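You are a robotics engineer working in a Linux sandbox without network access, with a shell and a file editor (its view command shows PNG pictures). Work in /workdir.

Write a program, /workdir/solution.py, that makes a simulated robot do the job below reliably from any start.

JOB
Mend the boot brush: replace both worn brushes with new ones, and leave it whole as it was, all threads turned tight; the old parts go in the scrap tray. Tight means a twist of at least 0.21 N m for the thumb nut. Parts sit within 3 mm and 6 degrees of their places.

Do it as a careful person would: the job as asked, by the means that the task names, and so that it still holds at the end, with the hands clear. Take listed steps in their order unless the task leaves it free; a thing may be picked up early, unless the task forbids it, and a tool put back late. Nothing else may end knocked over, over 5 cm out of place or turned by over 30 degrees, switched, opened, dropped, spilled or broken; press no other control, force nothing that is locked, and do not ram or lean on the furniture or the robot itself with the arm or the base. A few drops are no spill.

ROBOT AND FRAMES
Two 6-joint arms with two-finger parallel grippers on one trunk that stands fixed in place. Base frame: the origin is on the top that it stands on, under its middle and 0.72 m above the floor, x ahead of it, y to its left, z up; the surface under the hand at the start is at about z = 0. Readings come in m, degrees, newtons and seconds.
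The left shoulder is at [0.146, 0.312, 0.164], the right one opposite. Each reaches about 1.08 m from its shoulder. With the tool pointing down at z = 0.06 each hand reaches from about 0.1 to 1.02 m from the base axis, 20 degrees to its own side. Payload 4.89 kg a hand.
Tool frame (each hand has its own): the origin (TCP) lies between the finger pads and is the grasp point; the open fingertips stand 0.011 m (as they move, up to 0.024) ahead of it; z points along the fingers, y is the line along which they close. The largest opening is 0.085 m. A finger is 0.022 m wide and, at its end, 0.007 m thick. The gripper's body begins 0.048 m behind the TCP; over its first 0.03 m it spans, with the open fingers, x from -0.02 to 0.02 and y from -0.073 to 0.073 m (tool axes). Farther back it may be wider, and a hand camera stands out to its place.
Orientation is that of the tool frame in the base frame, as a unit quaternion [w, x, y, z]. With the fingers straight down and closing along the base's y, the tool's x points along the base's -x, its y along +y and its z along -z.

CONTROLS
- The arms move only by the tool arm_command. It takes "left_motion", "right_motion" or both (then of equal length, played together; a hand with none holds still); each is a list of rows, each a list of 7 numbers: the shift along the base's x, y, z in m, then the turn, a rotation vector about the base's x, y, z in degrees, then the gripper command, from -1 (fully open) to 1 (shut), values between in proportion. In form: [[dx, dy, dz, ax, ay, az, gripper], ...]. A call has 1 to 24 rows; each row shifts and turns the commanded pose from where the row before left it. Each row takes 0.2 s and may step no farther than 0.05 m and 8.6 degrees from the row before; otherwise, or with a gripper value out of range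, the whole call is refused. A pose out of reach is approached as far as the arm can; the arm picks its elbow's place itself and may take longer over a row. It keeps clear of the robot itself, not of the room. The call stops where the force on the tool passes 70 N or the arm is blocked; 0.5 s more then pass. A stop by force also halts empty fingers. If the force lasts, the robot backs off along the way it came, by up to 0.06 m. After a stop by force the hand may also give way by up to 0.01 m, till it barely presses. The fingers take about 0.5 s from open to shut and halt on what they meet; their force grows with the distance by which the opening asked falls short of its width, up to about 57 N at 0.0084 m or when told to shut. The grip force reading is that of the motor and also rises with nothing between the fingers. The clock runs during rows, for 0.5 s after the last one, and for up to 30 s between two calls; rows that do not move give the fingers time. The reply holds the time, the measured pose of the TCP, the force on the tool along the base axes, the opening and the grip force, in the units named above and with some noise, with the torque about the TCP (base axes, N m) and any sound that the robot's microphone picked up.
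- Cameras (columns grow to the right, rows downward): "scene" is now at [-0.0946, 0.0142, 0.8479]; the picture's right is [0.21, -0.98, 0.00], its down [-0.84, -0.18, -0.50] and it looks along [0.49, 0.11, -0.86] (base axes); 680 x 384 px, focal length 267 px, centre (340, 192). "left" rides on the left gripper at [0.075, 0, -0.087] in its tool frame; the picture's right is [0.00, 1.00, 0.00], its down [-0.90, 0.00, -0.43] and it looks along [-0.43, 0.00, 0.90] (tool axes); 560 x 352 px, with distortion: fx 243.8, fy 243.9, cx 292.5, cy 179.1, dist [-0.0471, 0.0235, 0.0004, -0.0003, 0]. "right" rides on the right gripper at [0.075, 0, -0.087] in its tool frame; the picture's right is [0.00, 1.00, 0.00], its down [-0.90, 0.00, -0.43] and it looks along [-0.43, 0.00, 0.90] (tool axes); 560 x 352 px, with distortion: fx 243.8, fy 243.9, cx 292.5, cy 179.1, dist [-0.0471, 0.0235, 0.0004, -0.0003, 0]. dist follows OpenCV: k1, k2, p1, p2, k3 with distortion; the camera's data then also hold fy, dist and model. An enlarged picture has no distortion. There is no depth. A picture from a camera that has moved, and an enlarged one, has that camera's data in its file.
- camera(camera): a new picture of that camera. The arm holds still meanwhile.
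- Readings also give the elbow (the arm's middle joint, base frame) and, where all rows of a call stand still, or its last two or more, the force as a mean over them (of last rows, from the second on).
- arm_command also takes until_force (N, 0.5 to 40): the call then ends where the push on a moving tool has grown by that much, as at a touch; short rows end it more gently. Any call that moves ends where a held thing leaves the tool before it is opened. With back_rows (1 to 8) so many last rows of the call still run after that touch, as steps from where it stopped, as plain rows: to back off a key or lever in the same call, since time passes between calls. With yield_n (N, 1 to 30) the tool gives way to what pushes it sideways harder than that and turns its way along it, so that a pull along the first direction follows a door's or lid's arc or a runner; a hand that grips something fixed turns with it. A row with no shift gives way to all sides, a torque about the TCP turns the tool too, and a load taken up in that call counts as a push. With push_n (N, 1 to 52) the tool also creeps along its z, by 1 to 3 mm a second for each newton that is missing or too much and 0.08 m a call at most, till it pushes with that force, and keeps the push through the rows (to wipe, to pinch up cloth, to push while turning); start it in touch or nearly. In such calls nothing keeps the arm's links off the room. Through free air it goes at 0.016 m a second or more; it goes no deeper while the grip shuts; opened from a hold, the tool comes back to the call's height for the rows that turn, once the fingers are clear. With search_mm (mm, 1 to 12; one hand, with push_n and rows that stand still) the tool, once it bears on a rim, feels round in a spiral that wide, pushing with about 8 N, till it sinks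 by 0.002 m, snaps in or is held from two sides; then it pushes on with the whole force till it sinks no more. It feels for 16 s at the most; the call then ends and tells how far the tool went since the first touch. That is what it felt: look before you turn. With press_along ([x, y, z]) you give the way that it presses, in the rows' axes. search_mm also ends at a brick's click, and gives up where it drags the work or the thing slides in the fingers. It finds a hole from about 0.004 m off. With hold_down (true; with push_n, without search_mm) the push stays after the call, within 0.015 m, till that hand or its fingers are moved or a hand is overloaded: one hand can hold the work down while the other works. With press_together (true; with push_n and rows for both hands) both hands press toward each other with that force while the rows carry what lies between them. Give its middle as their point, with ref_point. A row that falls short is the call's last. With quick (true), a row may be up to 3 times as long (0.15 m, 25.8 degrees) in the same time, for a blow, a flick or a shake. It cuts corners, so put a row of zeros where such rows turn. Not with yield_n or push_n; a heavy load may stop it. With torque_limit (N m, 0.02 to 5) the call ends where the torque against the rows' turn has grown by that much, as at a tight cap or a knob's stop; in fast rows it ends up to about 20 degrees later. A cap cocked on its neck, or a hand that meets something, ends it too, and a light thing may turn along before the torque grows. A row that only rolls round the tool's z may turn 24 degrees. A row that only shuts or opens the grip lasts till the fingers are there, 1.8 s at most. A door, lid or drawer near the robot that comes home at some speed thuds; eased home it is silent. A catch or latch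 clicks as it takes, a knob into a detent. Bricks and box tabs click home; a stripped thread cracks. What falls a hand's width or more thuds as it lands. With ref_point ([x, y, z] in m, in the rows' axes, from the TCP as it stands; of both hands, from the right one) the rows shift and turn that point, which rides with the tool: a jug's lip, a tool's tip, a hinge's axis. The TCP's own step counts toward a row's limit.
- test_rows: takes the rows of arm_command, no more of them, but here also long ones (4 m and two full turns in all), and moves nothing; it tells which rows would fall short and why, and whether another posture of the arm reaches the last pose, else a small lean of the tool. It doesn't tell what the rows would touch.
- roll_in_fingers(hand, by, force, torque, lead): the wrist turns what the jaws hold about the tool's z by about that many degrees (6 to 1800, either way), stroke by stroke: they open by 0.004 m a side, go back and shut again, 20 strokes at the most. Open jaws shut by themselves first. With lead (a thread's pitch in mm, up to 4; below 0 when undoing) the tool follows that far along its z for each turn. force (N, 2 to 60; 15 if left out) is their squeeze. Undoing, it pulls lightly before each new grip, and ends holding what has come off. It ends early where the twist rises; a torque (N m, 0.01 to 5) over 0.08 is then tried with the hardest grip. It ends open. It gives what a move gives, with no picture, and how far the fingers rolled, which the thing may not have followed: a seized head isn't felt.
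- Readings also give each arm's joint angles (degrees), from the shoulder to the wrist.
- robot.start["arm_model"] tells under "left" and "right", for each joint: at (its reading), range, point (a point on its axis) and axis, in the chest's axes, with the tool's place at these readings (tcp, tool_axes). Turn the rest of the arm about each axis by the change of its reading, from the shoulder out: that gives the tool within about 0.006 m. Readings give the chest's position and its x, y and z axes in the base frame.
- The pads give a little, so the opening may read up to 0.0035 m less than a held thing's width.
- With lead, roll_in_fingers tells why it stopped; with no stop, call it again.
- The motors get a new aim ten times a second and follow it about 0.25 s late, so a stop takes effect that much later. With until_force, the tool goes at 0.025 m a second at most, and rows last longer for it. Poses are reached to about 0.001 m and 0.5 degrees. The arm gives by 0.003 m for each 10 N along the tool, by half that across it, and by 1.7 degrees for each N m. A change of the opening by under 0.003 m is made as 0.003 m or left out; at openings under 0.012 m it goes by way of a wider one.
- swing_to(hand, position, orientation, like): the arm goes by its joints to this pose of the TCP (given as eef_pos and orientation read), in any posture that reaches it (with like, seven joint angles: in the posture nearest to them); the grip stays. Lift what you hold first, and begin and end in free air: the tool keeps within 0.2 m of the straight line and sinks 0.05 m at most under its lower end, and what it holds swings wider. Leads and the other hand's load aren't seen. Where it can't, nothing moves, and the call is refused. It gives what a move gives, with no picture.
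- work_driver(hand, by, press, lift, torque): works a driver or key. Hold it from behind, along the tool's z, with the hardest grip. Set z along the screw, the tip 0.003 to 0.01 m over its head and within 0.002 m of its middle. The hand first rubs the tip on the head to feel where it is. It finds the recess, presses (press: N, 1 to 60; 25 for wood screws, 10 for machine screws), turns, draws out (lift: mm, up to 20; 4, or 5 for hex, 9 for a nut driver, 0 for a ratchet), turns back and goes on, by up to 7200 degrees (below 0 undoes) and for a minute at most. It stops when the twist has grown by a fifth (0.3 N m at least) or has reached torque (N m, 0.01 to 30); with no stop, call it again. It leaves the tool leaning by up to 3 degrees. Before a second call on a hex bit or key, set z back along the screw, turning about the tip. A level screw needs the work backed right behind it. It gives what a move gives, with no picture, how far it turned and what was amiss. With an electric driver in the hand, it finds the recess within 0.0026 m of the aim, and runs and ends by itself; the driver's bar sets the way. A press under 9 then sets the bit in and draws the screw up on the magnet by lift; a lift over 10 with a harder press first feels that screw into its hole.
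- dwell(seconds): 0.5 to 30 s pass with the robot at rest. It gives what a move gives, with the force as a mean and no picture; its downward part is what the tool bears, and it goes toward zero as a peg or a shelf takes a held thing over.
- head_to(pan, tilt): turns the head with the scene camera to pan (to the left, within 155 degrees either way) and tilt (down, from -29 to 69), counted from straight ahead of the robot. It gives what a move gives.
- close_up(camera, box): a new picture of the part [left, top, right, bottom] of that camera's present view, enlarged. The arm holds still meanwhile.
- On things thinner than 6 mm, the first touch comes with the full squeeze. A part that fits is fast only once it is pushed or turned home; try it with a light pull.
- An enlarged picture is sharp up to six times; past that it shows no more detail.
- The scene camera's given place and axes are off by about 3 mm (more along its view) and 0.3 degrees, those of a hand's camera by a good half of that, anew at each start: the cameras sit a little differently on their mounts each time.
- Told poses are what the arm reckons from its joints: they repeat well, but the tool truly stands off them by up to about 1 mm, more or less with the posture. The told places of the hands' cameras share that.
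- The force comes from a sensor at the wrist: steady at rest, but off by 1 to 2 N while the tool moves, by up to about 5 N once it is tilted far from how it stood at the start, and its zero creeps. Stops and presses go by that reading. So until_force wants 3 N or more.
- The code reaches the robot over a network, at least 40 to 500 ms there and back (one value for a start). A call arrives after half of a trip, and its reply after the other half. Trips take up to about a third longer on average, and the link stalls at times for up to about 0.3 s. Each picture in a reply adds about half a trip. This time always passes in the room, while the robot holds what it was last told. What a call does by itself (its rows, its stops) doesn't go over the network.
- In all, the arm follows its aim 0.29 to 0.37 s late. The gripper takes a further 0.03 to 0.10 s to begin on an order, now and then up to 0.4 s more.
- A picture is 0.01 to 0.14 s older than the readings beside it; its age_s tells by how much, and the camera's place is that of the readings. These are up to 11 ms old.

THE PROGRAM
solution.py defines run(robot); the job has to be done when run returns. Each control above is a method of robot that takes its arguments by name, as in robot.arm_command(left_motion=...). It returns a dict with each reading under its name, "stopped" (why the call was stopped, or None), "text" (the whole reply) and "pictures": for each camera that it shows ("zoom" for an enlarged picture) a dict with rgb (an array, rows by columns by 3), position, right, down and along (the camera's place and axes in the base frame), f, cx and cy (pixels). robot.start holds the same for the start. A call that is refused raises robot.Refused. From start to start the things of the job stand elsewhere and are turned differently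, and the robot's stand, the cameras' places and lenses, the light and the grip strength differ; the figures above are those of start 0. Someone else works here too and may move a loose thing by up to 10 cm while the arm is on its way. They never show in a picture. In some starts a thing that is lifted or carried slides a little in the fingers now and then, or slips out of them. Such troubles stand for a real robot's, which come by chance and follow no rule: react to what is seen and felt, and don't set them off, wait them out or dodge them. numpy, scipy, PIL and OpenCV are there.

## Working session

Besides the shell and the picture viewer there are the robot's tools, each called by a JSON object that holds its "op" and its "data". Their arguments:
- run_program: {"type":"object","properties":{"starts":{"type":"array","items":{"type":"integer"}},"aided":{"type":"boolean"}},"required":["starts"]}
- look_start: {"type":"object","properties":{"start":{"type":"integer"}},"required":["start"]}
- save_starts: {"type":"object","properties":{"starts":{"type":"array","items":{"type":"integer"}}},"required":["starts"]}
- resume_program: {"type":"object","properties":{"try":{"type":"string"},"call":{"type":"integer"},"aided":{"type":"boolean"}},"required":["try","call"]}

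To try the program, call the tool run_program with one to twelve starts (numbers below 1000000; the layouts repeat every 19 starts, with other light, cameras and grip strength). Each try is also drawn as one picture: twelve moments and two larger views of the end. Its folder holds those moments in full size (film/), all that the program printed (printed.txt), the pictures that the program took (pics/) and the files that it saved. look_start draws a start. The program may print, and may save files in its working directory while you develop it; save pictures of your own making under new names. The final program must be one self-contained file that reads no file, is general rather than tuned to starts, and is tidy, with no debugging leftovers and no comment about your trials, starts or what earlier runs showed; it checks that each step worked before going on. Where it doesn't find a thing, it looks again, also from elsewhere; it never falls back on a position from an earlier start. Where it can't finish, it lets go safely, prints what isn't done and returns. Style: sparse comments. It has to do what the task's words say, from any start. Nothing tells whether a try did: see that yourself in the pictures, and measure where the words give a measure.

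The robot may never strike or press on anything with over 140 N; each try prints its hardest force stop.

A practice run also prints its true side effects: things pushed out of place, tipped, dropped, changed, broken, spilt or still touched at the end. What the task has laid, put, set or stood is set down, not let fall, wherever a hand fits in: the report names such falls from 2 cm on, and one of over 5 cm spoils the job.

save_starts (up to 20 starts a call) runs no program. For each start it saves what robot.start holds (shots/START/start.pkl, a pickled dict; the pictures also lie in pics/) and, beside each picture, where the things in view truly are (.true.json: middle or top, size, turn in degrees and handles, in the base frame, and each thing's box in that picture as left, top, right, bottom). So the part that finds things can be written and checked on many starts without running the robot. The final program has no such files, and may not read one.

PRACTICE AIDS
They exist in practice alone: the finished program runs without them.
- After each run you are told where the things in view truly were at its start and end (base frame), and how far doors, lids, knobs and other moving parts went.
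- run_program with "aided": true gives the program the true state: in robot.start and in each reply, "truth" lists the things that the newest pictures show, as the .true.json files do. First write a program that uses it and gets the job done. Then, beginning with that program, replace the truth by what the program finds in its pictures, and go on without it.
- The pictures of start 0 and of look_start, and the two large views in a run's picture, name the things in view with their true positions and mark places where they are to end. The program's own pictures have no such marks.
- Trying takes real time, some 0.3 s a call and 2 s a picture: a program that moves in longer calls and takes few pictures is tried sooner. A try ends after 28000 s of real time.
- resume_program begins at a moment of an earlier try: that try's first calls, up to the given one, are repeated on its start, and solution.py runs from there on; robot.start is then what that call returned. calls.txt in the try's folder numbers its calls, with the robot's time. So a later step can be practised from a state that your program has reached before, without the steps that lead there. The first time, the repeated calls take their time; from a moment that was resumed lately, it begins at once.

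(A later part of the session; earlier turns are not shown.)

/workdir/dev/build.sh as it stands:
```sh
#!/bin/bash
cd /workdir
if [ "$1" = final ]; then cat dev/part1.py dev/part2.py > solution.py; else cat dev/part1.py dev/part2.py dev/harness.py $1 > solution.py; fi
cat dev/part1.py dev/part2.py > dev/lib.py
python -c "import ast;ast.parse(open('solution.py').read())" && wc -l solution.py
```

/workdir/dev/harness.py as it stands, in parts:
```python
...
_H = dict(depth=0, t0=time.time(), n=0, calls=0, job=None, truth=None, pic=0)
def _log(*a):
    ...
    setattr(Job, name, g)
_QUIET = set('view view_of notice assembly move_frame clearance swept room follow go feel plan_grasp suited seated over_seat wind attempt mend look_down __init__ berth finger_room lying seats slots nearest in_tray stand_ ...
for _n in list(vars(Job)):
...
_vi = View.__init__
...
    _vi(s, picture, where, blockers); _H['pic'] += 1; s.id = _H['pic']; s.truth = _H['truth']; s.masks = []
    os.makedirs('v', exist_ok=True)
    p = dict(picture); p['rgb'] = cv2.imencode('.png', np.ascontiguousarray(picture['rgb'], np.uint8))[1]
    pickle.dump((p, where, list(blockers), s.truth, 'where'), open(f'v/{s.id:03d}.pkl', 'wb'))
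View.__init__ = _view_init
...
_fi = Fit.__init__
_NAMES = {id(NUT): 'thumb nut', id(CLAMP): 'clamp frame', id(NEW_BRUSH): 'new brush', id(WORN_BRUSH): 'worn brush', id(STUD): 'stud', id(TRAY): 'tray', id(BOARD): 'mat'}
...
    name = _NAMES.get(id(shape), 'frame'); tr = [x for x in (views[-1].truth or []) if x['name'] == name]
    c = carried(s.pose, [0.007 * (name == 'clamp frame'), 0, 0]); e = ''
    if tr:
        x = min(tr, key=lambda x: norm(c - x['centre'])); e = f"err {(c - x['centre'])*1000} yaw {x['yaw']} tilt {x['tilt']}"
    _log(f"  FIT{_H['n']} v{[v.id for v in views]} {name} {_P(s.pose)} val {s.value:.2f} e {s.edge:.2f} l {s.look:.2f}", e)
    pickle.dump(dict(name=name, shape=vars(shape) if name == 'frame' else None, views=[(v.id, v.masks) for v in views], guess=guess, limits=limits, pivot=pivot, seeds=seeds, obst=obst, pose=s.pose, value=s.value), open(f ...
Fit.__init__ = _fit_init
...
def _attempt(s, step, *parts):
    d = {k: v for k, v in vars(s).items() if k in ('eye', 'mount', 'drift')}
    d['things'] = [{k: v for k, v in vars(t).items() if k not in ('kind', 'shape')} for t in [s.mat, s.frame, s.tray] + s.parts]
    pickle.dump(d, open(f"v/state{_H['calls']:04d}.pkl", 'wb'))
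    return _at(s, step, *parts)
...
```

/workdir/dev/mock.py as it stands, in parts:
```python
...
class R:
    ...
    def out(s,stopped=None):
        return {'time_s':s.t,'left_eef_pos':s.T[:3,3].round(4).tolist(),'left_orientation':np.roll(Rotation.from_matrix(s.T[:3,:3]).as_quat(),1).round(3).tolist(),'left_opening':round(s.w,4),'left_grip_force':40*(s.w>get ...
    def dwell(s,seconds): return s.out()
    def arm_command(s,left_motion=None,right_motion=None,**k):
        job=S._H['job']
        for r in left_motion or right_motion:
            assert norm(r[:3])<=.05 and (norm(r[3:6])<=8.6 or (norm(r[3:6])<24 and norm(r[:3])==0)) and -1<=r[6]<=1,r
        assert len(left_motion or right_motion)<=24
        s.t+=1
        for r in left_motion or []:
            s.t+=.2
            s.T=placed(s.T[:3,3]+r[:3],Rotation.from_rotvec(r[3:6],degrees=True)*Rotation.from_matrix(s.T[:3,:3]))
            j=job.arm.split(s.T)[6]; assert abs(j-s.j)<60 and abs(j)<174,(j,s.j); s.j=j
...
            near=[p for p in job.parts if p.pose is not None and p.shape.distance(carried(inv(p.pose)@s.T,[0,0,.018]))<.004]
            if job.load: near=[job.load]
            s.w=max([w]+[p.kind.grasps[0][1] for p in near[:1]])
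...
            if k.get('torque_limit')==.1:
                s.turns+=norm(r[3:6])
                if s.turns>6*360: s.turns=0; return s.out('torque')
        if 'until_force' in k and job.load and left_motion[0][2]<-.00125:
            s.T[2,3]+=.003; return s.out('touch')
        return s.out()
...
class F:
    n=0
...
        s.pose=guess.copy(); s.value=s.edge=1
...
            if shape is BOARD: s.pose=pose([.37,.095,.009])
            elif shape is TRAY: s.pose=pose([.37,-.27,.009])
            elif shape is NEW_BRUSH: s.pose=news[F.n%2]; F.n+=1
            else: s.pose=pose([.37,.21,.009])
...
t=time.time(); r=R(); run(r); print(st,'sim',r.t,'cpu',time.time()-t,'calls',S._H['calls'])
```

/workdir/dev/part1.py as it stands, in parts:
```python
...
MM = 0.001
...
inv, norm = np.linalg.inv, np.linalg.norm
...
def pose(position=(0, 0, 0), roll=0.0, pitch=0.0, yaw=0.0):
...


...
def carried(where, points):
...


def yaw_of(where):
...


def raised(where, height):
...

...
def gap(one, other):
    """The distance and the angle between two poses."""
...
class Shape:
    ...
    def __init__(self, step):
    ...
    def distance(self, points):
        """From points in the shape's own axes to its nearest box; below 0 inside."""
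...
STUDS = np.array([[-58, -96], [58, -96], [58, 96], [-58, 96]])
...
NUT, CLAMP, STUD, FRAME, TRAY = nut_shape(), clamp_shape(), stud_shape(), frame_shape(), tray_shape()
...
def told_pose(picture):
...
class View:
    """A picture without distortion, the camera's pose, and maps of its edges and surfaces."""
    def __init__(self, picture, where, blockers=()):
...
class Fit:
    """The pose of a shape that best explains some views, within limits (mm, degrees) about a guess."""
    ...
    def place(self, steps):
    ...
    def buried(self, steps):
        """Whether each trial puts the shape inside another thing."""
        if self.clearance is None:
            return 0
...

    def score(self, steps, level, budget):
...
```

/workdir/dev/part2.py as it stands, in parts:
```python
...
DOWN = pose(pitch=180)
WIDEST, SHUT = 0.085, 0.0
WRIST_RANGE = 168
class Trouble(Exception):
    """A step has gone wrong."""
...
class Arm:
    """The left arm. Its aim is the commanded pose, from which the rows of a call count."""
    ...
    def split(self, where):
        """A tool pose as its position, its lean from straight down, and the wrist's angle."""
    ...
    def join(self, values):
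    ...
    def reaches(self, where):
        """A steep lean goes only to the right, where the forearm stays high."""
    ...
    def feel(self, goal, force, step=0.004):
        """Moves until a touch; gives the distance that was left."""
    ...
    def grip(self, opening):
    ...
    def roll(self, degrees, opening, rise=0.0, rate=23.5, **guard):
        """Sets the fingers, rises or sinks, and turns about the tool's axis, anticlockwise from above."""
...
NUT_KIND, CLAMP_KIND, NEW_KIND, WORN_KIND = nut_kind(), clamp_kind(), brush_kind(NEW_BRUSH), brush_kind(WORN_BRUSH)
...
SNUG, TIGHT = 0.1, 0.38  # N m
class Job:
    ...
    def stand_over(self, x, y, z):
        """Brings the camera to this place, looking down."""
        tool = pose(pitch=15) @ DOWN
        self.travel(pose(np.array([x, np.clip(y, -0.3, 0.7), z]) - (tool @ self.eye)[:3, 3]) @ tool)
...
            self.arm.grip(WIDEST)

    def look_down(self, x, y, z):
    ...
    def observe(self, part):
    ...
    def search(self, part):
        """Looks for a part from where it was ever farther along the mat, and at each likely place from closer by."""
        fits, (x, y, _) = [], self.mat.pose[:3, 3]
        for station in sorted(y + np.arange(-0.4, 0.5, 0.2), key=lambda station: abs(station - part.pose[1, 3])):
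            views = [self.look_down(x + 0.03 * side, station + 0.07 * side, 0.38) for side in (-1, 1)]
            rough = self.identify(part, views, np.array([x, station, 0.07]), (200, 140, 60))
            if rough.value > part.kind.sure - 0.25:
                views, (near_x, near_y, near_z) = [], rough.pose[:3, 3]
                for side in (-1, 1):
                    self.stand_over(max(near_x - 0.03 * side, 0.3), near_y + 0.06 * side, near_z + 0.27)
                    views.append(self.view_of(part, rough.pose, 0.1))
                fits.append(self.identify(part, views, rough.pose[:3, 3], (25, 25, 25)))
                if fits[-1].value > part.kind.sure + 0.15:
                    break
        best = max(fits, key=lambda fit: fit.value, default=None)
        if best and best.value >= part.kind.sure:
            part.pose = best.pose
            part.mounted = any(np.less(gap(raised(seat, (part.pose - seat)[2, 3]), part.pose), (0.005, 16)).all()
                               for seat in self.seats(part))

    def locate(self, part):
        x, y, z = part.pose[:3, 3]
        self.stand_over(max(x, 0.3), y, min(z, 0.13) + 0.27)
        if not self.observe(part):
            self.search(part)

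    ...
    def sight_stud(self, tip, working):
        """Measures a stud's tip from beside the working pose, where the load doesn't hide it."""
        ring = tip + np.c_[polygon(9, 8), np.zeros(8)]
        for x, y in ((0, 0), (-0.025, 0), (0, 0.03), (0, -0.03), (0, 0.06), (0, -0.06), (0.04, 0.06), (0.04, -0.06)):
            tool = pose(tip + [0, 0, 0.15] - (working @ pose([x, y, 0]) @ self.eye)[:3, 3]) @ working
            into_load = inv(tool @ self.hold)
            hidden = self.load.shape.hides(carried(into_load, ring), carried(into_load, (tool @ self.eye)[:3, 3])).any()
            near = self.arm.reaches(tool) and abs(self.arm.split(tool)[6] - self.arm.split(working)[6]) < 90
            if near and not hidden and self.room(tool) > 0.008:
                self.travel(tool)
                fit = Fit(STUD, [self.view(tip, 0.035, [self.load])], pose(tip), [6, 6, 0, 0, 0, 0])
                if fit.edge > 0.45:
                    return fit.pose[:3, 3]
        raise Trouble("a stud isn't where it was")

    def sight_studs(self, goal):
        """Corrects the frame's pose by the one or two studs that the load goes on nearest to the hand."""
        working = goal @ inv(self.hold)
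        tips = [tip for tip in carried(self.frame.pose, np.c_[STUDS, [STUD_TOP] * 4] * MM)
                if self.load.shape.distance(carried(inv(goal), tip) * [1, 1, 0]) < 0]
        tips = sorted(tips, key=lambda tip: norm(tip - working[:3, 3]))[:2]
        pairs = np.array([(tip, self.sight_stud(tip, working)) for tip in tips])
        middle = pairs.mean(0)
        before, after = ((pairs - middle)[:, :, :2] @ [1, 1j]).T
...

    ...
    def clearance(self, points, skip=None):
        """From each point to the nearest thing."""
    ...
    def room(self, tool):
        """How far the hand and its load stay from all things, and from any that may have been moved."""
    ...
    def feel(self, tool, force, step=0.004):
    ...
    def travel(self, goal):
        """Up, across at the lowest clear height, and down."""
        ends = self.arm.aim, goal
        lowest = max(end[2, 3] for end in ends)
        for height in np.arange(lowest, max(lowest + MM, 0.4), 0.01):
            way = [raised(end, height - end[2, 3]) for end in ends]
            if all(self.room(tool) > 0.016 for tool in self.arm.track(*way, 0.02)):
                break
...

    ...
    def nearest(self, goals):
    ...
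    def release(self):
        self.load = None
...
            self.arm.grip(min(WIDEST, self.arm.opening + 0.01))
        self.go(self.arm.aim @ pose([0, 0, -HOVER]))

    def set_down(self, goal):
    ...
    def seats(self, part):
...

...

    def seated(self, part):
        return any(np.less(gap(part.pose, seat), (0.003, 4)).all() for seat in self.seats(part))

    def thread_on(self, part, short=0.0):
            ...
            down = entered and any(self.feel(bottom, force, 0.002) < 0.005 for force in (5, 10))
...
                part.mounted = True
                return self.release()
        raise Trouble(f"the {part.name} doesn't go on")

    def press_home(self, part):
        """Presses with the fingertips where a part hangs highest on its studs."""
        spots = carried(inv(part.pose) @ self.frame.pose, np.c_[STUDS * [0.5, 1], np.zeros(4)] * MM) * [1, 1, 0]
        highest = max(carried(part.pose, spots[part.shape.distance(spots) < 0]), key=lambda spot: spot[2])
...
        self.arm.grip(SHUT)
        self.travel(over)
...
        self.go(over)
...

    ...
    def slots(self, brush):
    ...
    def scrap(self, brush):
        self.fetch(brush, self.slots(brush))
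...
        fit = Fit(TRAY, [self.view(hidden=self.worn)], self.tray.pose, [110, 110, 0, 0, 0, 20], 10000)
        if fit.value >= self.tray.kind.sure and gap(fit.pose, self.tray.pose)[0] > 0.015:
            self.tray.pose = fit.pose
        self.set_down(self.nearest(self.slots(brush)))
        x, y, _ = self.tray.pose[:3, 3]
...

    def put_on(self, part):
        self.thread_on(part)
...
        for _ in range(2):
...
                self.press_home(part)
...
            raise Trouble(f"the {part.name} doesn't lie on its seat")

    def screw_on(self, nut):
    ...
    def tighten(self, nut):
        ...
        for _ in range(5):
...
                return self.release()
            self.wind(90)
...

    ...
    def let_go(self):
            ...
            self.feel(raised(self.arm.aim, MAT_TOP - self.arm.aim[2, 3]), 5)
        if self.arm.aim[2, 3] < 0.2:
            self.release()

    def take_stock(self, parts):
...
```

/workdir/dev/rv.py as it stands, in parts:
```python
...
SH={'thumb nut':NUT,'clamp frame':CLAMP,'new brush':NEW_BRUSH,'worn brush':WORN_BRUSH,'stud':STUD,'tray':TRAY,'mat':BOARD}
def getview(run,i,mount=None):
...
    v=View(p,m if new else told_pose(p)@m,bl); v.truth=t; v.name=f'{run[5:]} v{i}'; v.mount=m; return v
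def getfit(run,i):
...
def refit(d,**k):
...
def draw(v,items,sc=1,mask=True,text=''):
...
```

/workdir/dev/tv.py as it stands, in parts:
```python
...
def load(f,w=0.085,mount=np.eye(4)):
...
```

```bash
cd /workdir && python - <<'E'
def sub(a,b,s):
    assert s.count(a)==1,(s.count(a),a)
    return s.replace(a,b)
p=open('dev/part1.py').read()
p=sub('''        trials = self.place(steps)
        cores = self.shape.boxes[:, 0] @ trials[:, :3, :3].transpose(0, 2, 1) + trials[:, None, :3, 3]
        return (self.clearance(cores) < 0.002).any(1)
''','''        trials, (middle, half) = self.place(steps), self.shape.boxes.transpose(1, 0, 2)
        cores = np.r_[middle - half * [0.55, 0, 0], middle + half * [0.55, 0, 0]]
        return (self.clearance(cores @ trials[:, :3, :3].transpose(0, 2, 1) + trials[:, None, :3, 3]) < 0).any(1)
''',p)
open('dev/part1.py','w').write(p)
s=open('dev/part2.py').read()
s=sub('''        self.travel(pose(np.array([x, np.clip(y, -0.3, 0.7), z]) - (tool @ self.eye)[:3, 3]) @ tool)
''','''        self.travel(pose(np.array([x, np.clip(y, -0.3, 0.7), z]) - (tool @ self.eye)[:3, 3]) @ tool)
        if self.arm.asked < WIDEST:
            self.arm.grip(WIDEST)
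''',s)
s=sub('''        self.load = None
        self.arm.grip(min(WIDEST, self.arm.opening + 0.01))
''','''        self.load = None
        if self.arm.state["left_grip_force"] > 5:
            self.arm.grip(min(WIDEST, self.arm.opening + 0.01))
''',s)
s=sub('''        if self.arm.asked < self.arm.opening + 0.003 or self.arm.aim[2, 3] < 0.15:
            self.release()
        self.arm.grip(WIDEST if self.arm.aim[2, 3] > 0.2 else self.arm.asked)
''','''        if self.arm.aim[2, 3] < 0.2:
            self.release()
''',s)
s=sub('''            if down or (self.feel(over, 16) > 0.003 and self.feel(bottom, 10)):
                part.mounted = True
''','''            if down or self.feel(over, 16) > 0.003:
                part.mounted = True
''',s)
s=sub('''    def seated(self, part, tolerance):
        return any(np.less(gap(part.pose, seat), (tolerance, 4)).all() for seat in self.seats(part))
''','''    def over_seat(self, part):
        return part.pose[2, 3] - (self.frame.pose @ part.seat)[2, 3]

    def seated(self, part):
        return any(np.less(gap(part.pose, seat), (0.003, 4)).all() for seat in self.seats(part))
''',s)
s=sub('''    def over_seat(self, nut):
        return nut.pose[2, 3] - (self.frame.pose @ nut.seat)[2, 3]

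''','',s)
s=sub("np.c_[STUDS * [0.6, 1], np.zeros(4)]","np.c_[STUDS * [0.5, 1], np.zeros(4)]",s)
s=sub('''        over = pose(highest + [0, 0, part.kind.half_height + 0.045], yaw=yaw_of(self.frame.pose) % 180 + 90) @ DOWN
        over = over if self.arm.reaches(over) else over @ pose(yaw=180)
''','''        over = self.arm.join(np.r_[highest + [0, 0, part.kind.half_height + 0.05], 0, 0, 0, self.arm.wrist])
''',s)
s=sub("self.feel(raised(over, -0.05), 12)","self.feel(raised(over, -0.055), 12)",s)
s=sub('''        for _ in range(2):
            if self.observe(part) and not self.seated(part, 0.002):
                self.press_home(part)
            else:
                break
        if not self.observe(part) or not self.seated(part, 0.003):
''','''        seen = self.observe(part)
        for _ in range(2):
            if seen and self.over_seat(part) > 1.8 * MM:
                self.press_home(part)
                seen = self.observe(part)
        if not (seen and self.seated(part)):
''',s)
s=sub('''            turn = max(-66, -WRIST_RANGE - self.arm.wrist)
            if not self.arm.roll(turn, SHUT, rate=3, torque_limit=TIGHT) and "torque" in self.arm.state["text"]:
''','''            self.arm.roll(max(-66, -WRIST_RANGE - self.arm.wrist), SHUT, rate=3, torque_limit=TIGHT)
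            if "torque" in (self.arm.state["stopped"] or ""):
''',s)
s=sub('''        self.travel(pose([0, 0.16, 0.14]) @ self.nearest(self.slots(brush)) @ inv(self.hold))
''','''        tool = self.nearest(self.slots(brush)) @ inv(self.hold)
        self.travel(self.arm.join(self.arm.split(tool) + [0, 0.16, 0.14, 0, 0, 0, 0]))
''',s)
open('dev/part2.py','w').write(s)

h=open('dev/harness.py').read()
h=sub("def _view_init(s, picture, mount, blockers=()):\n    _vi(s, picture, mount, blockers)","def _view_init(s, picture, where, blockers=()):\n    _vi(s, picture, where, blockers)",h)
h=sub("pickle.dump((p, mount, list(blockers), s.truth)","pickle.dump((p, where, list(blockers), s.truth, 'where')",h)
h=sub('''def _fit_init(s, shape, views, guess, limits, pivot=None, seeds=2000):
    _fi(s, shape, views, guess, limits, pivot, seeds); _H['n'] += 1''','''def _fit_init(s, shape, views, guess, limits, seeds=2000, pivot=None, clearance=None):
    _fi(s, shape, views, guess, limits, seeds, pivot, clearance); _H['n'] += 1
    j = _H['job']; obst = None if clearance is None else [(t.name, t.pose) for t in [j.frame, j.tray] + j.parts if t.pose is not None and t is not clearance.keywords['skip'] and t is not j.load]''',h)
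h=sub("pivot=pivot, seeds=seeds, pose=s.pose","pivot=pivot, seeds=seeds, obst=obst, pose=s.pose",h)
h=sub("if k in ('eye', 'mount')","if k in ('eye', 'mount', 'drift')",h)
h=sub("known_shapes obstacles'","berth finger_room lying seats slots nearest in_tray stand_over find_frame find_tray'",h)
open('dev/harness.py','w').write(h)

r=open('dev/rv.py').read()
r=sub('''    p,m,bl,t=pickle.load(open(f'{run}/v/{i:03d}.pkl','rb')); p=dict(p); p['rgb']=cv2.imdecode(p['rgb'],1)
    v=View(p,m if mount is None else mount,bl);''','''    p,m,bl,t,*new=pickle.load(open(f'{run}/v/{i:03d}.pkl','rb')); p=dict(p); p['rgb']=cv2.imdecode(p['rgb'],1)
    v=View(p,m if new else told_pose(p)@m,bl);''',r)
r=sub("    d={**d,**k}; return Fit(d['shape'],d['vs'],d['guess'],d['limits'],d['pivot'],d['seeds'])",
"""    d={**d,**k}; cl=None
    if d.get('obst'):
        S={**SH,'clamp':CLAMP,'frame':FRAME,'scrap tray':TRAY}
        cl=lambda P:np.min([S[n].distance(carried(inv(T),P)) for n,T in d['obst']],0)
    return Fit(d['shape'],d['vs'],d['guess'],d['limits'],d['seeds'],d['pivot'],cl)""",r)
open('dev/rv.py','w').write(r)

m=open('dev/mock.py').read()
m=sub("def __init__(s,shape,views,guess,limits,pivot=None,seeds=0):\n        s.pose=guess.copy(); s.value=s.edge=1\n        if seeds>5000:","def __init__(s,shape,views,guess,limits,seeds=0,pivot=None,clearance=None):\n        s.pose=guess.copy(); s.value=s.edge=1\n        if limits[1]>115:",m)
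m=sub("S.Fit=F; S.calibrate=lambda *a:pose()","S.Fit=F; S.camera_mount=lambda *a:pose(); S.camera_drift=lambda *a:np.zeros(3)",m)
m=sub("'left_grip_force':0,","'left_grip_force':40*(s.w>getattr(s,'ask',1)+.001),",m)
m=sub("            w=(1-r[6])/2*.085\n","            w=s.ask=(1-r[6])/2*.085\n",m)
m=sub("[p.kind.width for p in near[:1]]","[p.kind.grasps[0][1] for p in near[:1]]",m)
m=sub("            if k.get('torque_limit')==.1:","            if k.get('torque_limit')==TIGHT and norm(r[3:6])>0: return s.out('torque')\n            if k.get('torque_limit')==.1:",m)
open('dev/mock.py','w').write(m)
E
dev/build.sh && for n in 0 5 13; do python dev/mock.py $n; done; grep -h "observe \(clamp\|new\)" -A1 runs/014_start*/log.txt | grep FIT | sed 's/.*\] \(clamp\|new\)/\1/; s/  */ /g' | awk '$0~/ (7[2-7]|9[5-9])\.[0-9 ]*\]/' | cut -c1-90
```

```text
1349 solution.py
Trying again: a thumb nut hasn't run down to the clamp.
Trying again: a thumb nut hasn't run down to the clamp.
Trying again: a thumb nut hasn't run down to the clamp.
Trying again: a thumb nut hasn't run down to the clamp.
Giving up: a thumb nut hasn't run down to the clamp. Not done: screw on the thumb nuts, tighten the thumb nuts, look the work over.
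0 sim 1098.8000000000704 cpu 11.673207521438599 calls 430
Trying again: a thumb nut hasn't run down to the clamp.
Trying again: a thumb nut hasn't run down to the clamp.
Trying again: a thumb nut hasn't run down to the clamp.
Trying again: a thumb nut hasn't run down to the clamp.
Giving up: a thumb nut hasn't run down to the clamp. Not done: screw on the thumb nuts, tighten the thumb nuts, look the work over.
5 sim 1094.0000000000696 cpu 9.457723379135132 calls 430
Trying again: a thumb nut hasn't run down to the clamp.
Trying again: a thumb nut hasn't run down to the clamp.
Trying again: a thumb nut hasn't run down to the clamp.
Trying again: a thumb nut hasn't run down to the clamp.
Giving up: a thumb nut hasn't run down to the clamp. Not done: screw on the thumb nuts, tighten the thumb nuts, look the work over.
13 sim 1084.4000000000688 cpu 9.50520920753479 calls 428
clamp frame [368.8 211.9 96.5][ 0.4 -0.7 -0.1] val 1.06 e 0.71 l 0.70 err [-0.2 0.9 -0.4] 
new brush [370. 129.1 74.2][-1.7 -1.2 0.2] val 1.16 e 0.81 l 0.70 err [0. 0.1 0.2] yaw 90.
new brush [368.5 294.2 74.5][ -1.4 -0.8 179.9] val 1.16 e 0.80 l 0.71 err [-0.5 1.2 0.5] y
clamp frame [373.1 209.5 96.8][ 0.1 -0.4 -0.3] val 1.07 e 0.74 l 0.67 err [ 1.1 0.5 -0.2] 
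new brush [372.3 126.7 74.2][-1. 1. -0.6] val 1.15 e 0.79 l 0.72 err [ 1.3 -0.3 0.2] yaw 8
new brush [372.5 291.6 73.8][ -0.7 -0.7 179.7] val 1.21 e 0.84 l 0.73 err [ 0.5 -0.4 -0.2]
clamp frame [373.6 209.1 96.8][ 0. -0.3 -0.4] val 1.10 e 0.76 l 0.68 err [ 1.6 0.1 -0.1] y
clamp frame [367.4 210. 96.4][-0.1 -0.2 0. ] val 1.15 e 0.81 l 0.66 err [-1.6 1. -0.6] yaw
new brush [366.4 127.6 73.8][-0.7 0.1 -0.5] val 1.22 e 0.85 l 0.74 err [-1.6 -0.4 -0.2] ya
new brush [367.9 291.2 73.4][ -0.5 -0.1 -180. ] val 1.17 e 0.80 l 0.73 err [-2.1 0.2 -0.6]
clamp frame [367.9 209.4 96.3][-0. -0.2 -0.3] val 1.23 e 0.82 l 0.81 err [-1.1 0.4 -0.6] y
clamp frame [369. 207. 97.][ 0.1 -0.2 0. ] val 1.18 e 0.77 l 0.82 err [-1. -1. 0.1] yaw -9
new brush [369.3 123.9 73.8][-0.7 -0. -0.4] val 1.16 e 0.82 l 0.67 err [-0.7 -1.1 -0.2] ya
new brush [369.5 287.2 74.1][ -0.2 -0.2 179.9] val 1.21 e 0.86 l 0.69 err [-0.5 -1.8 0.1] 
clamp frame [369.1 206.6 96.7][ 0.1 0. -0. ] val 1.25 e 0.85 l 0.81 err [ 0.1 -1.4 -0.3] y
```

```bash
cd /workdir && python - <<'E'
m=open('dev/mock.py').read()
m=m.replace("        if limits[1]>115:","        if shape is NUT and abs(guess[2,3]-.115)<2e-4: s.pose[2,3]=.111\n        if limits[1]>115:")
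open('dev/mock.py','w').write(m)
E
cat > dev/x2.py <<'E'

# practice only: lets go of the load once in each step, somewhere on its way
_D = dict(armed=False, left=None, rng=None)
_at2 = Job.attempt
def _attempt2(s, step, *parts):
    if _D['rng'] is None: _D['rng'] = np.random.default_rng(int(s.lens['rgb'].sum()))
    _D['armed'] = bool(parts) and step.__name__ != 'tighten' and _D['rng'].random() < (0.7 if parts[0].kind is NUT_KIND else 1); _D['left'] = int(_D['rng'].integers(0, 7))
    return _at2(s, step, *parts)
Job.attempt = _attempt2
_pl = Arm.play
def _play2(s, rows, **guard):
    j = _H['job']
    if _D['armed'] and j.load and not guard and norm(np.sum(rows, 0)[:2]) > 0.03:
        if _D['left'] < len(rows):
            k = _D['left']; _D['armed'] = False; _log('DROP', j.load.name, 'row', k, 'of', len(rows))
            g = 1 - 2 * min(WIDEST, s.opening + 0.016) / WIDEST
            rows = list(rows) + [np.zeros(6)] * 7
            rows = [[*map(float, r), g if k <= i < k + 4 else 1] for i, r in enumerate(rows)]
            for first in range(0, len(rows), 24): s.state.update(s.robot.arm_command(left_motion=rows[first:first + 24]))
            return True
        _D['left'] -= len(rows)
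    return _pl(s, rows, **guard)
Arm.play = _play2
E
dev/build.sh && for n in 0 1 2 3 4 5 6 7 8 9 10 11 12 13 14 15 16 17 18; do python dev/mock.py $n | tr '\n' ' ' | cut -c1-100; echo; done; dev/build.sh dev/x2.py
```

```text
1349 solution.py
The boot brush is mended. 0 sim 1060.0000000000605 cpu 12.111956119537354 calls 435 

The boot brush is mended. 1 sim 1047.2000000000592 cpu 9.763878583908081 calls 433 

The boot brush is mended. 2 sim 1061.2000000000608 cpu 10.220355033874512 calls 434 

The boot brush is mended. 3 sim 1054.6000000000602 cpu 9.580605506896973 calls 430 

The boot brush is mended. 4 sim 1062.8000000000611 cpu 11.36055612564087 calls 434 

The boot brush is mended. 5 sim 1055.2000000000598 cpu 10.603061199188232 calls 435 

The boot brush is mended. 6 sim 1051.0000000000596 cpu 9.878275156021118 calls 433 

The boot brush is mended. 7 sim 1045.400000000059 cpu 9.909713506698608 calls 431 

The boot brush is mended. 8 sim 1056.6000000000606 cpu 11.345919847488403 calls 433 

The boot brush is mended. 9 sim 1046.600000000059 cpu 10.435575246810913 calls 434 

The boot brush is mended. 10 sim 1056.0000000000605 cpu 12.428460597991943 calls 434 

The boot brush is mended. 11 sim 1048.400000000059 cpu 11.148531436920166 calls 434 

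The boot brush is mended. 12 sim 1048.6000000000593 cpu 10.493956565856934 calls 431 

The boot brush is mended. 13 sim 1046.200000000059 cpu 10.765906572341919 calls 433 

The boot brush is mended. 14 sim 1049.4000000000592 cpu 10.546427965164185 calls 434 

The boot brush is mended. 15 sim 1056.40000000006 cpu 9.230708122253418 calls 434 

The boot brush is mended. 16 sim 1086.8000000000638 cpu 11.005388736724854 calls 446 

The boot brush is mended. 17 sim 1057.0000000000598 cpu 9.866223096847534 calls 433 

The boot brush is mended. 18 sim 1056.8000000000607 cpu 11.273195505142212 calls 434 

1372 solution.py
```

```bash
cd /workdir && dev/build.sh
```

```text
1349 solution.py
```

{"op": "run_program", "data": {"starts": [20,21,22,23], "aided": true}}

```text
start 20: the program ran to its end; ended at 1270 s after 581 calls; force stops 0; side effects: none; picture: runs/015_start20/film.png
truly, at the start (base frame, m): boot brush frame middle [0.37, 0.21, 0.063], turned -90.0 degrees; new brush middle [0.37, 0.418, 0.026], turned -90.0 degrees; clamp frame middle [0.377, 0.21, 0.097], turned -90.0 degrees; thumb nut middle [0.312, 0.306, 0.111], turned -90.0 degrees; thumb nut middle [0.428, 0.306, 0.111], turned -90.0 degrees; thumb nut middle [0.312, 0.114, 0.111], turned -90.0 degrees; thumb nut middle [0.428, 0.114, 0.111], turned -90.0 degrees; worn brush middle [0.37, 0.292, 0.074], turned -90.0 degrees; worn brush middle [0.37, 0.128, 0.074], turned 90.0 degrees; scrub scrap top [0.37, -0.27, 0.013], turned -90.0 degrees; boot brush leaflet middle [0.653, 0.1, 0.133], turned -90.0 degrees; entrance door lever middle [0.767, -0.241, 0.36], turned to -0.0 degrees (shut 0.0, open 35.0); repair work board middle [0.37, 0.095, 0.005], turned -90.0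 degrees; scrap tray middle [0.37, -0.27, 0.022], turned -90.0 degrees; welcome tray middle [0.64, -0.335, 0.014], turned 0.0 degrees
truly, at the end (base frame, m): boot brush frame middle [0.369, 0.21, 0.063], turned -90.0 degrees; new brush middle [0.369, 0.292, 0.074], turned -90.0 degrees; new brush middle [0.37, 0.127, 0.074], turned 90.0 degrees; clamp frame middle [0.375, 0.209, 0.097], turned -90.0 degrees; thumb nut middle [0.311, 0.305, 0.111], turned 166.0 degrees; thumb nut middle [0.427, 0.306, 0.111], turned -163.0 degrees; thumb nut middle [0.311, 0.113, 0.111], turned 18.0 degrees; thumb nut middle [0.427, 0.114, 0.111], turned -14.0 degrees; worn brush middle [0.35, -0.231, 0.03], turned -90.0 degrees; worn brush middle [0.367, -0.306, 0.03], turned 90.0 degrees; scrub scrap top [0.37, -0.27, 0.013], turned -90.0 degrees; entrance door lever middle [0.767, -0.241, 0.36], turned to -0.0 degrees (shut 0.0, open 35.0); scrap tray middle [0.37, -0.27, 0.022], turned -90.0 degrees
truly, parts that move: entrance door lever turns from 0 (shut) to 35 (open) degrees: -0 at the start, -0 to -0 on the way, -0 at the end
Trying again: a move was cut short.
Trying again: a move was cut short.
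Trying again: a move was cut short.
Trying again: a move was cut short.
Giving up: a move was cut short. Not done: look the work over.

start 21: the program ran to its end; ended at 1213 s after 579 calls; force stops 0; side effects: none; picture: runs/015_start21/film.png
truly, at the start (base frame, m): boot brush frame middle [0.37, 0.21, 0.063], turned -90.0 degrees; new brush middle [0.294, 0.546, 0.026], turned -95.0 degrees; new brush middle [0.448, 0.559, 0.026], turned -167.0 degrees; clamp frame middle [0.377, 0.21, 0.097], turned -90.0 degrees; thumb nut middle [0.312, 0.306, 0.111], turned -90.0 degrees; thumb nut middle [0.428, 0.306, 0.111], turned -90.0 degrees; thumb nut middle [0.312, 0.114, 0.111], turned -90.0 degrees; thumb nut middle [0.428, 0.114, 0.111], turned -90.0 degrees; worn brush middle [0.37, 0.292, 0.074], turned -90.0 degrees; worn brush middle [0.37, 0.128, 0.074], turned 90.0 degrees; scrub scrap top [0.37, -0.27, 0.013], turned -90.0 degrees; repair work board middle [0.37, 0.095, 0.005], turned -90.0 degrees; boot brush leaflet middle [0.65, 0.095, 0.133], turned -90.0 degrees; guest towel middle [0.518, 0.99, 0.143], its own corners [[0.304, 1.148, 0.143], [0.301, 0.847, 0.143], [0.724, 0.839, 0.143], [0.727, 1.139, 0.143]], 100% lying open; scrap tray middle [0.37, -0.27, 0.022], turned -90.0 degrees
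truly, at the end (base frame, m): boot brush frame middle [0.37, 0.209, 0.063], turned -90.0 degrees; new brush middle [0.37, 0.292, 0.074], turned -90.0 degrees; new brush middle [0.37, 0.128, 0.074], turned 90.0 degrees; clamp frame middle [0.378, 0.209, 0.097], turned -90.0 degrees; thumb nut middle [0.311, 0.305, 0.111], turned -44.0 degrees; thumb nut middle [0.427, 0.306, 0.111], turned 19.0 degrees; thumb nut middle [0.312, 0.113, 0.111], turned 19.0 degrees; thumb nut middle [0.428, 0.114, 0.111], turned -14.0 degrees; worn brush middle [0.347, -0.233, 0.03], turned -89.0 degrees; worn brush middle [0.375, -0.308, 0.03], turned 91.0 degrees; scrub scrap top [0.37, -0.271, 0.013], turned -90.0 degrees; entrance door lever middle [0.767, -0.241, 0.36], turned to -0.0 degrees (shut 0.0, open 35.0); scrap tray middle [0.37, -0.271, 0.022], turned -90.0 degrees
truly, parts that move: entrance door lever turns from 0 (shut) to 35 (open) degrees: -0 at the start, -0 to -0 on the way, -0 at the end
Trying again: a move was cut short.
Trying again: a move was cut short.
Trying again: a move was cut short.
Trying again: a move was cut short.
Giving up: a move was cut short. Not done: look the work over.

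start 22: the program ran to its end; ended at 1459 s after 588 calls; force stops 0; side effects: none; picture: runs/015_start22/film.png
truly, at the start (base frame, m): boot brush frame middle [0.37, 0.21, 0.063], turned -90.0 degrees; new brush middle [0.364, 0.591, 0.024], turned 36.0 degrees; new brush middle [0.49, 0.431, 0.026], turned 73.0 degrees; clamp frame middle [0.377, 0.21, 0.097], turned -90.0 degrees; thumb nut middle [0.312, 0.306, 0.111], turned -90.0 degrees; thumb nut middle [0.428, 0.306, 0.111], turned -90.0 degrees; thumb nut middle [0.312, 0.114, 0.111], turned -90.0 degrees; thumb nut middle [0.428, 0.114, 0.111], turned -90.0 degrees; worn brush middle [0.37, 0.292, 0.074], turned -90.0 degrees; worn brush middle [0.37, 0.128, 0.074], turned 90.0 degrees; scrub scrap top [0.37, -0.27, 0.013], turned -90.0 degrees; boot brush leaflet middle [0.65, 0.095, 0.133], turned -90.0 degrees; entrance door lever middle [0.767, -0.241, 0.36], turned to -0.0 degrees (shut 0.0, open 35.0); repair work board middle [0.37, 0.095, 0.005], turned -90.0 degrees; scrap tray middle [0.37, -0.27, 0.022], turned -90.0 degrees; welcome tray middle [0.64, -0.335, 0.014], turned 0.0 degrees
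truly, at the end (base frame, m): boot brush frame middle [0.369, 0.208, 0.063], turned -90.0 degrees; new brush middle [0.369, 0.126, 0.074], turned 90.0 degrees; new brush middle [0.37, 0.29, 0.074], turned -90.0 degrees; clamp frame middle [0.376, 0.208, 0.097], turned -90.0 degrees; thumb nut middle [0.312, 0.305, 0.111], turned 136.0 degrees; thumb nut middle [0.428, 0.304, 0.111], turned 140.0 degrees; thumb nut middle [0.311, 0.113, 0.111], turned -12.0 degrees; thumb nut middle [0.427, 0.112, 0.111], turned -15.0 degrees; worn brush middle [0.351, -0.231, 0.03], turned -90.0 degrees; worn brush middle [0.372, -0.306, 0.03], turned 90.0 degrees; scrub scrap top [0.37, -0.271, 0.013], turned -90.0 degrees; entrance door lever middle [0.767, -0.241, 0.36], turned to -0.0 degrees (shut 0.0, open 35.0); scrap tray middle [0.37, -0.271, 0.022], turned -90.0 degrees
truly, parts that move: entrance door lever turns from 0 (shut) to 35 (open) degrees: -0 at the start, -0 to -0 on the way, -0 at the end; folding table key drawer slides from 0 (shut) to 456 (open) mm: 0 at the start, 0 to 0 on the way, 0 at the end
Trying again: a move was cut short.
Trying again: a move was cut short.
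Trying again: a move was cut short.
Trying again: a move was cut short.
Giving up: a move was cut short. Not done: look the work over.

start 23: the program ran to its end; ended at 964 s after 485 calls; force stops 0; side effects: none; picture: runs/015_start23/film.png
truly, at the start (base frame, m): boot brush frame middle [0.37, 0.21, 0.063], turned -90.0 degrees; new brush middle [0.331, 0.57, 0.026], turned -174.0 degrees; new brush middle [0.37, 0.418, 0.026], turned -90.0 degrees; clamp frame middle [0.377, 0.21, 0.097], turned -90.0 degrees; thumb nut middle [0.312, 0.306, 0.111], turned -90.0 degrees; thumb nut middle [0.428, 0.306, 0.111], turned -90.0 degrees; thumb nut middle [0.312, 0.114, 0.111], turned -90.0 degrees; thumb nut middle [0.428, 0.114, 0.111], turned -90.0 degrees; worn brush middle [0.37, 0.292, 0.074], turned -90.0 degrees; worn brush middle [0.37, 0.128, 0.074], turned 90.0 degrees; scrub scrap top [0.37, -0.27, 0.013], turned -90.0 degrees; repair work board middle [0.37, 0.095, 0.005], turned -90.0 degrees; boot brush leaflet middle [0.65, 0.095, 0.133], turned -90.0 degrees; scrap tray middle [0.37, -0.27, 0.022], turned -90.0 degrees
truly, at the end (base frame, m): boot brush frame middle [0.371, 0.209, 0.063], turned -90.0 degrees; new brush middle [0.378, -0.03, 0.026], turned -90.0 degrees; new brush middle [0.371, 0.127, 0.074], turned 90.0 degrees; clamp frame middle [0.399, -0.036, 0.015], turned -90.0 degrees; thumb nut middle [0.258, 0.029, 0.017], turned 170.0 degrees; thumb nut middle [0.259, -0.025, 0.017], turned 144.0 degrees; thumb nut middle [0.259, -0.141, 0.017], turned -1.0 degrees; thumb nut middle [0.258, -0.08, 0.017], turned -39.0 degrees; worn brush middle [0.347, -0.233, 0.03], turned -90.0 degrees;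 worn brush middle [0.368, -0.308, 0.03], turned 91.0 degrees; scrub scrap top [0.37, -0.27, 0.013], turned -90.0 degrees; repair work board middle [0.37, 0.095, 0.005], turned -90.0 degrees; scrap tray middle [0.37, -0.27, 0.022], turned -90.0 degrees; boot brush leaflet middle [0.65, 0.095, 0.133], turned -90.0 degrees; welcome tray middle [0.64, -0.335, 0.014], turned 0.0 degrees
Trying again: a stud isn't where it was.
Trying again: a stud isn't where it was.
Trying again: a stud isn't where it was.
Trying again: a stud isn't where it was.
Giving up: a stud isn't where it was. Not done: fit the new brushes, put the clamp back, screw on the thumb nuts, tighten the thumb nuts, look the work over.
```

```bash
cd /workdir && W=260 dev/lg 015_start20 'look_over' 1 22 | grep -v "^\[[0-9.]*|c[0-9]*\] travel"; grep -h " tray " runs/015_start2[01]/log.txt | sed 's/  */ /g' | cut -c1-150 | head -12; grep -B12 -m1 "!!" runs/015_start23/log.txt | sed 's/  */ /g' | cut -c1-170; grep -h "FIT.* stud" runs/015_start23/log.txt | sed 's/  */ /g' | cut -c1-120 | head -24
```

```text
[1206.2|c554] look_over
[1206.2|c554] survey
[1206.2|c555] > 6 [311.3 305. 396.5][0.1 0.2 -27.8]v j -32.1 F[1.1,0.0,-0.2] M [-0.03,0.15,0.01] w 0.0396 0.1 
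[1208.1|c556] > 5 [410.8 398.7 395.5][0.2 14.9 0.4]v j -15.0 F[0.9,0.2,1.1] M [-0.07,0.05,0.02] w 0.0396 0.1 
[1209.9|c557] > 1 [410.5 398.4 396.4][0.2 14.8 0.4]v j -15.0 F[0.9,0.3,0.7] M [-0.08,0.08,0.02] w 0.0852 0.1 
[1211.2|c559] > 14 [410.2 -121.9 395.8][0.2 15.1 0.]v j 40.4 F[1.3,0.9,0.8] M [-0.17,0.14,0.05] w 0.0852 0.0 
[1215.2|c560] FIT96 v[95,96] frame [367.1 208.2 9.][0. 0. 0.4] val 0.88 e 0.54 l 0.68 
[1215.2|c560] FIT97 v[95,96] tray [369.2 -269.9 9.][0. 0. 0.1] val 1.06 e 0.62 l 0.89 
[1215.2|c560] locate worn brush#1
[1215.2|c561] > 5 [413.9 -228.3 395.3][-0.3 14.8 -0.1]v j 46.2 F[1.0,1.2,1.0] M [-0.18,0.08,0.06] w 0.0852 0.1 ['left hand out of reach,approached as far as the arm can: row 4 (row 4: joint 3 at its end (1 is at the shoulder); short by 0.037 m and 0.0 degrees)
[1218.9|c561] !! Trouble('a move was cut short')
[1218.9|c561] let_go
[1218.9|c561] take_stock .
[1218.9|c561] survey
[1218.9|c562] > 16 [410.2 399.2 396.5][-0.1 15.1 -0.3]v j -15.9 F[1.2,-0.2,0.4] M [-0.01,0.13,0.01] w 0.0852 0.1 
[1223.2|c564] > 14 [409.8 -121.5 396.6][-0.1 15.1 -0.]v j 40.4 F[1.0,0.9,0.6] M [-0.16,0.13,0.04] w 0.0852 0.0 
[1227.4|c565] FIT98 v[97,98] frame [366.9 208.2 9.][0. 0. 0.3] val 0.87 e 0.53 l 0.68 
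[ 15.6| 22|c8] FIT3 v[1, 2] tray [ 366.1 -267.9 9. ][ 0. 0. -0.3] val 1.19 e 0.74 l 0.91 
[ 501.3| 813|c216] FIT34 v[31] tray [ 369.3 -267.3 9. ][0. 0. 0.1] val 1.23 e 0.75 l 0.95 
[ 524.5| 845|c231] FIT38 v[35, 36] tray [ 370. -270.2 9. ][0. 0. 0.1] val 1.02 e 0.57 l 0.90 
[ 545.8| 876|c242] FIT40 v[38] tray [ 348.8 -267.2 9. ][ 0. 0. -0.1] val 0.86 e 0.45 l 0.81 
[ 565.0| 907|c257] FIT44 v[42, 43] tray [ 369.8 -270.1 9. ][0. 0. 0.1] val 1.02 e 0.61 l 0.82 
[1215.2| 2127|c560] FIT97 v[95, 96] tray [ 369.2 -269.9 9. ][0. 0. 0.1] val 1.06 e 0.62 l 0.89 
[1227.4| 2141|c565] FIT99 v[97, 98] tray [ 369.2 -269.9 9. ][0. 0. 0.1] val 1.07 e 0.65 l 0.85 
[1240.3| 2156|c570] FIT101 v[99, 100] tray [ 368.9 -269.7 9. ][0. 0. 0.1] val 1.04 e 0.60 l 0.87 
[1253.1| 2172|c575] FIT103 v[101, 102] tray [ 368.9 -270. 9. ][0. 0. 0.] val 1.09 e 0.65 l 0.87 
[1266.3| 2187|c580] FIT105 v[103, 104] tray [ 368.9 -269.9 9. ][0. 0. 0.1] val 1.04 e 0.61 l 0.87 
[ 14.2| 18|c7] FIT3 v[1, 2] tray [ 374. -269.4 9. ][0. 0. 0.7] val 0.97 e 0.57 l 0.79 
[ 476.4| 762|c214] FIT35 v[32] tray [ 362.2 -267.4 9. ][0. 0. 0.3] val 1.28 e 0.80 l 0.95 
[ 652.9| 986|c289] > 1 [330.1 574.8 73.1][ 0.2 -5.4 -83.2]v j -141.7 F [0.7, -0.4, -0.8] M [0.04, 0.1, -0.01] w 0.0701 0.0 
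[ 655.6| 989|c290] > 9 {'until_force': 8} [331.7 571.4 38. ][ 0.3 -5.3 -83.2]v j -141.1 F [0.6, -0.8, -0.4] M [0.09, 0.07, -0.01] w 0.0701 0.0 
[ 658.2| 993|c291] > 1 [331.6 571.5 38.2][ 0.3 -5.3 -83.2]v j -141.1 F [0.5, -0.5, -0.2] M [0.05, 0.07, 0.01] w 0.056 42.4 
[ 660.2| 993|c291] lift new brush#4
[ 660.2| 995|c292] > 4 {'until_force': 9} [331.1 571.9 53.7][ 0.3 -5.3 -83.2]v j -141.2 F [0.5, -0.9, -2.7] M [0.09, 0.08, -0.03] w 0.056 42.7 
[ 661.8| 995|c292] sight_studs [371.3 291.7 74. ][ 0. 0. 179.8]
[ 661.8| 995|c292] sight_stud [313.4 305.9 116. ] [371.2 292. 86.6][-0.2 0.1 -0.3]v
[ 661.8| 995|c292] travel [389.1 244.9 178.9][-0.2 0.1 -0.3]v
[ 661.8| 998|c293] > 4 [330.8 571.5 178.8][ 0.3 -5.3 -83.2]v j -141.2 F [0.8, -0.6, -2.4] M [0.07, 0.12, -0.01] w 0.056 42.6 
[ 663.6| 1003|c294] > 13 [389.4 245.1 178.1][-0.1 -0.2 0. ]v j 6.8 F [0.6, -0.4, -2.1] M [0.04, 0.08, 0.0] w 0.056 43.1 
[ 667.1| 1004|c295] FIT52 v[51] stud [312.7 305.9 116. ][ 0. 0. -0.] val 1.17 e 0.67 l 1.00 
[ 667.1| 1004|c295] sight_stud [429.4 305.4 116. ] [371.2 292. 86.6][-0.2 0.1 -0.3]v
[ 667.1| 1004|c295] !! Trouble("a stud isn't where it was")
[ 623.2| 941|c270] FIT46 v[45] stud [312.7 113.9 116. ][-0. 0. -0.] val 1.15 e 0.65 l 1.00 
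[ 625.5| 945|c272] FIT47 v[46] stud [428.5 113.4 116. ][-0. 0. -0.] val 1.11 e 0.61 l 1.00 
[ 667.1| 1004|c295] FIT52 v[51] stud [312.7 305.9 116. ][ 0. 0. -0.] val 1.17 e 0.67 l 1.00 
[ 879.5| 1286|c431] FIT95 v[94] stud [312.7 305.7 116. ][ 0. 0. -0.] val 1.16 e 0.66 l 1.00 
```

```bash
cd /workdir && python - <<'E'
def sub(a,b,s):
    assert s.count(a)==1,(s.count(a),a)
    return s.replace(a,b)
s=open('dev/part2.py').read()
s=sub("np.array([x, np.clip(y, -0.3, 0.7), z]) - (tool @ self.eye)[:3, 3]) @ tool)","np.clip([x, y, z], [0.3, -0.24, 0.28], [0.46, 0.7, 0.5]) - (tool @ self.eye)[:3, 3]) @ tool)",s)
s=sub("self.stand_over(max(near_x - 0.03 * side, 0.3), near_y + 0.06 * side, near_z + 0.27)","self.stand_over(near_x - 0.03 * side, max(near_y, -0.2) + 0.06 * side, near_z + 0.27)",s)
s=sub("self.stand_over(max(x, 0.3), y, min(z, 0.13) + 0.27)","self.stand_over(x, y, min(z, 0.11) + 0.27)",s)
s=sub("y + np.arange(-0.4, 0.5, 0.2)","y + np.arange(-0.3, 0.51, 0.2)",s)
s=sub("(200, 140, 60))","(200, 170, 60))",s)
s=sub('''        lowest = max(end[2, 3] for end in ends)
''','''        lowest = np.clip(0.25, *sorted(end[2, 3] for end in ends))
''',s)
i,j=s.index("        tool = self.nearest(self.slots(brush)) @ inv(self.hold)"),s.index("        self.set_down(self.nearest(self.slots(brush)))")
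s=s[:i]+s[j:]
s=sub("        for x, y in ((0, 0), (-0.025, 0), (0, 0.03), (0, -0.03), (0, 0.06), (0, -0.06), (0.04, 0.06), (0.04, -0.06)):\n",
"        looks = 0\n        for x, y in sorted(product((0, -0.025, -0.05, 0.04), (0, 0.03, -0.03, 0.06, -0.06, 0.08, -0.08)), key=norm):\n",s)
s=sub("if near and not hidden and self.room(tool) > 0.008:\n","if looks < 3 and near and not hidden and self.room(tool) > 0.008:\n                looks += 1\n",s)
s=sub('''                    return fit.pose[:3, 3]
        raise Trouble("a stud isn't where it was")
''','''                    return fit.pose[:3, 3]
        return None
''',s)
s=sub('''        pairs = np.array([(tip, self.sight_stud(tip, working)) for tip in tips])
''','''        sightings = [(tip, self.sight_stud(tip, working)) for tip in tips]
        pairs = np.array([(tip, seen) for tip, seen in sightings if seen is not None])
        if not len(pairs):
            raise Trouble("the studs aren't where they were")
''',s)
open('dev/part2.py','w').write(s)
E
dev/build.sh; python dev/mock.py 4; python dev/t10.py 015_start20 015_start22 | cut -c1-150 | head -26; for r in 20 21 22; do grep -c "press_home" runs/015_start$r/log.txt; done; W=200 dev/lg 015_start20 ' tighten ' 2 12
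```

```text
1349 solution.py
The boot brush is mended.
4 sim 1067.6000000000618 cpu 12.457019805908203 calls 439
015_start20
015_start22
0
0
0
[1158.9|c527] tighten thumb nut#7
[1158.9|c527] take_hold thumb nut#7
[1158.9|c527] approach thumb nut#7 . 60
[1158.9|c528] > 1 [311.5 113.3 175.][0.1 0.2 -24.6]v j 6.4 F[0.8,-0.2,0.0] M [-0.01,0.09,0.01] w 0.0432 0.1 
[1159.9|c528] travel [426.6 306. 175.2][0.1 0.1 8.8]v
[1159.9|c529] > 6 [425.8 305.8 175.2][-0.2 0.2 8.9]v j 5.6 F[0.4,-0.4,0.6] M [0.03,0.04,0.02] w 0.0432 0.2 
[1161.9|c529] observe thumb nut#7
[1161.9|c530] FIT93 v[92] thumb nut [426.7 305.6 111.1][0.1 0.1 -6.4] val 1.12 e 0.80 l 0.64 err [-0.3 -0.4 0.1] yaw -127.0 tilt 0
[1161.9|c531] > 1 [426.5 305.7 165.1][0.5 0.1 8.9]v j 6.1 F[1.1,0.1,1.0] M [-0.05,0.12,0.03] w 0.0432 0.0 
[1163.5|c532] > 9 {uf8} [426.7 305.3 129.9][0.5 0.1 8.9]v j 6.2 F[0.7,0.2,1.0] M [-0.06,0.08,0.03] w 0.0432 0.1 
[1166.0|c533] > 1 [426.9 305.6 130.1][0.2 -0. 8.9]v j 6.0 F[-0.5,4.2,1.2] M [-0.12,0.11,0.03] w 0.0296 57.8 
[1167.2|c534] > 24 {tl0.38} [427. 305.6 129.9][0.1 0.1 -25.7]v j -28.6 F[1.1,0.5,0.8] M [-0.09,0.13,-0.06] w 0.0292 57.8 ['stop 15  torque
```

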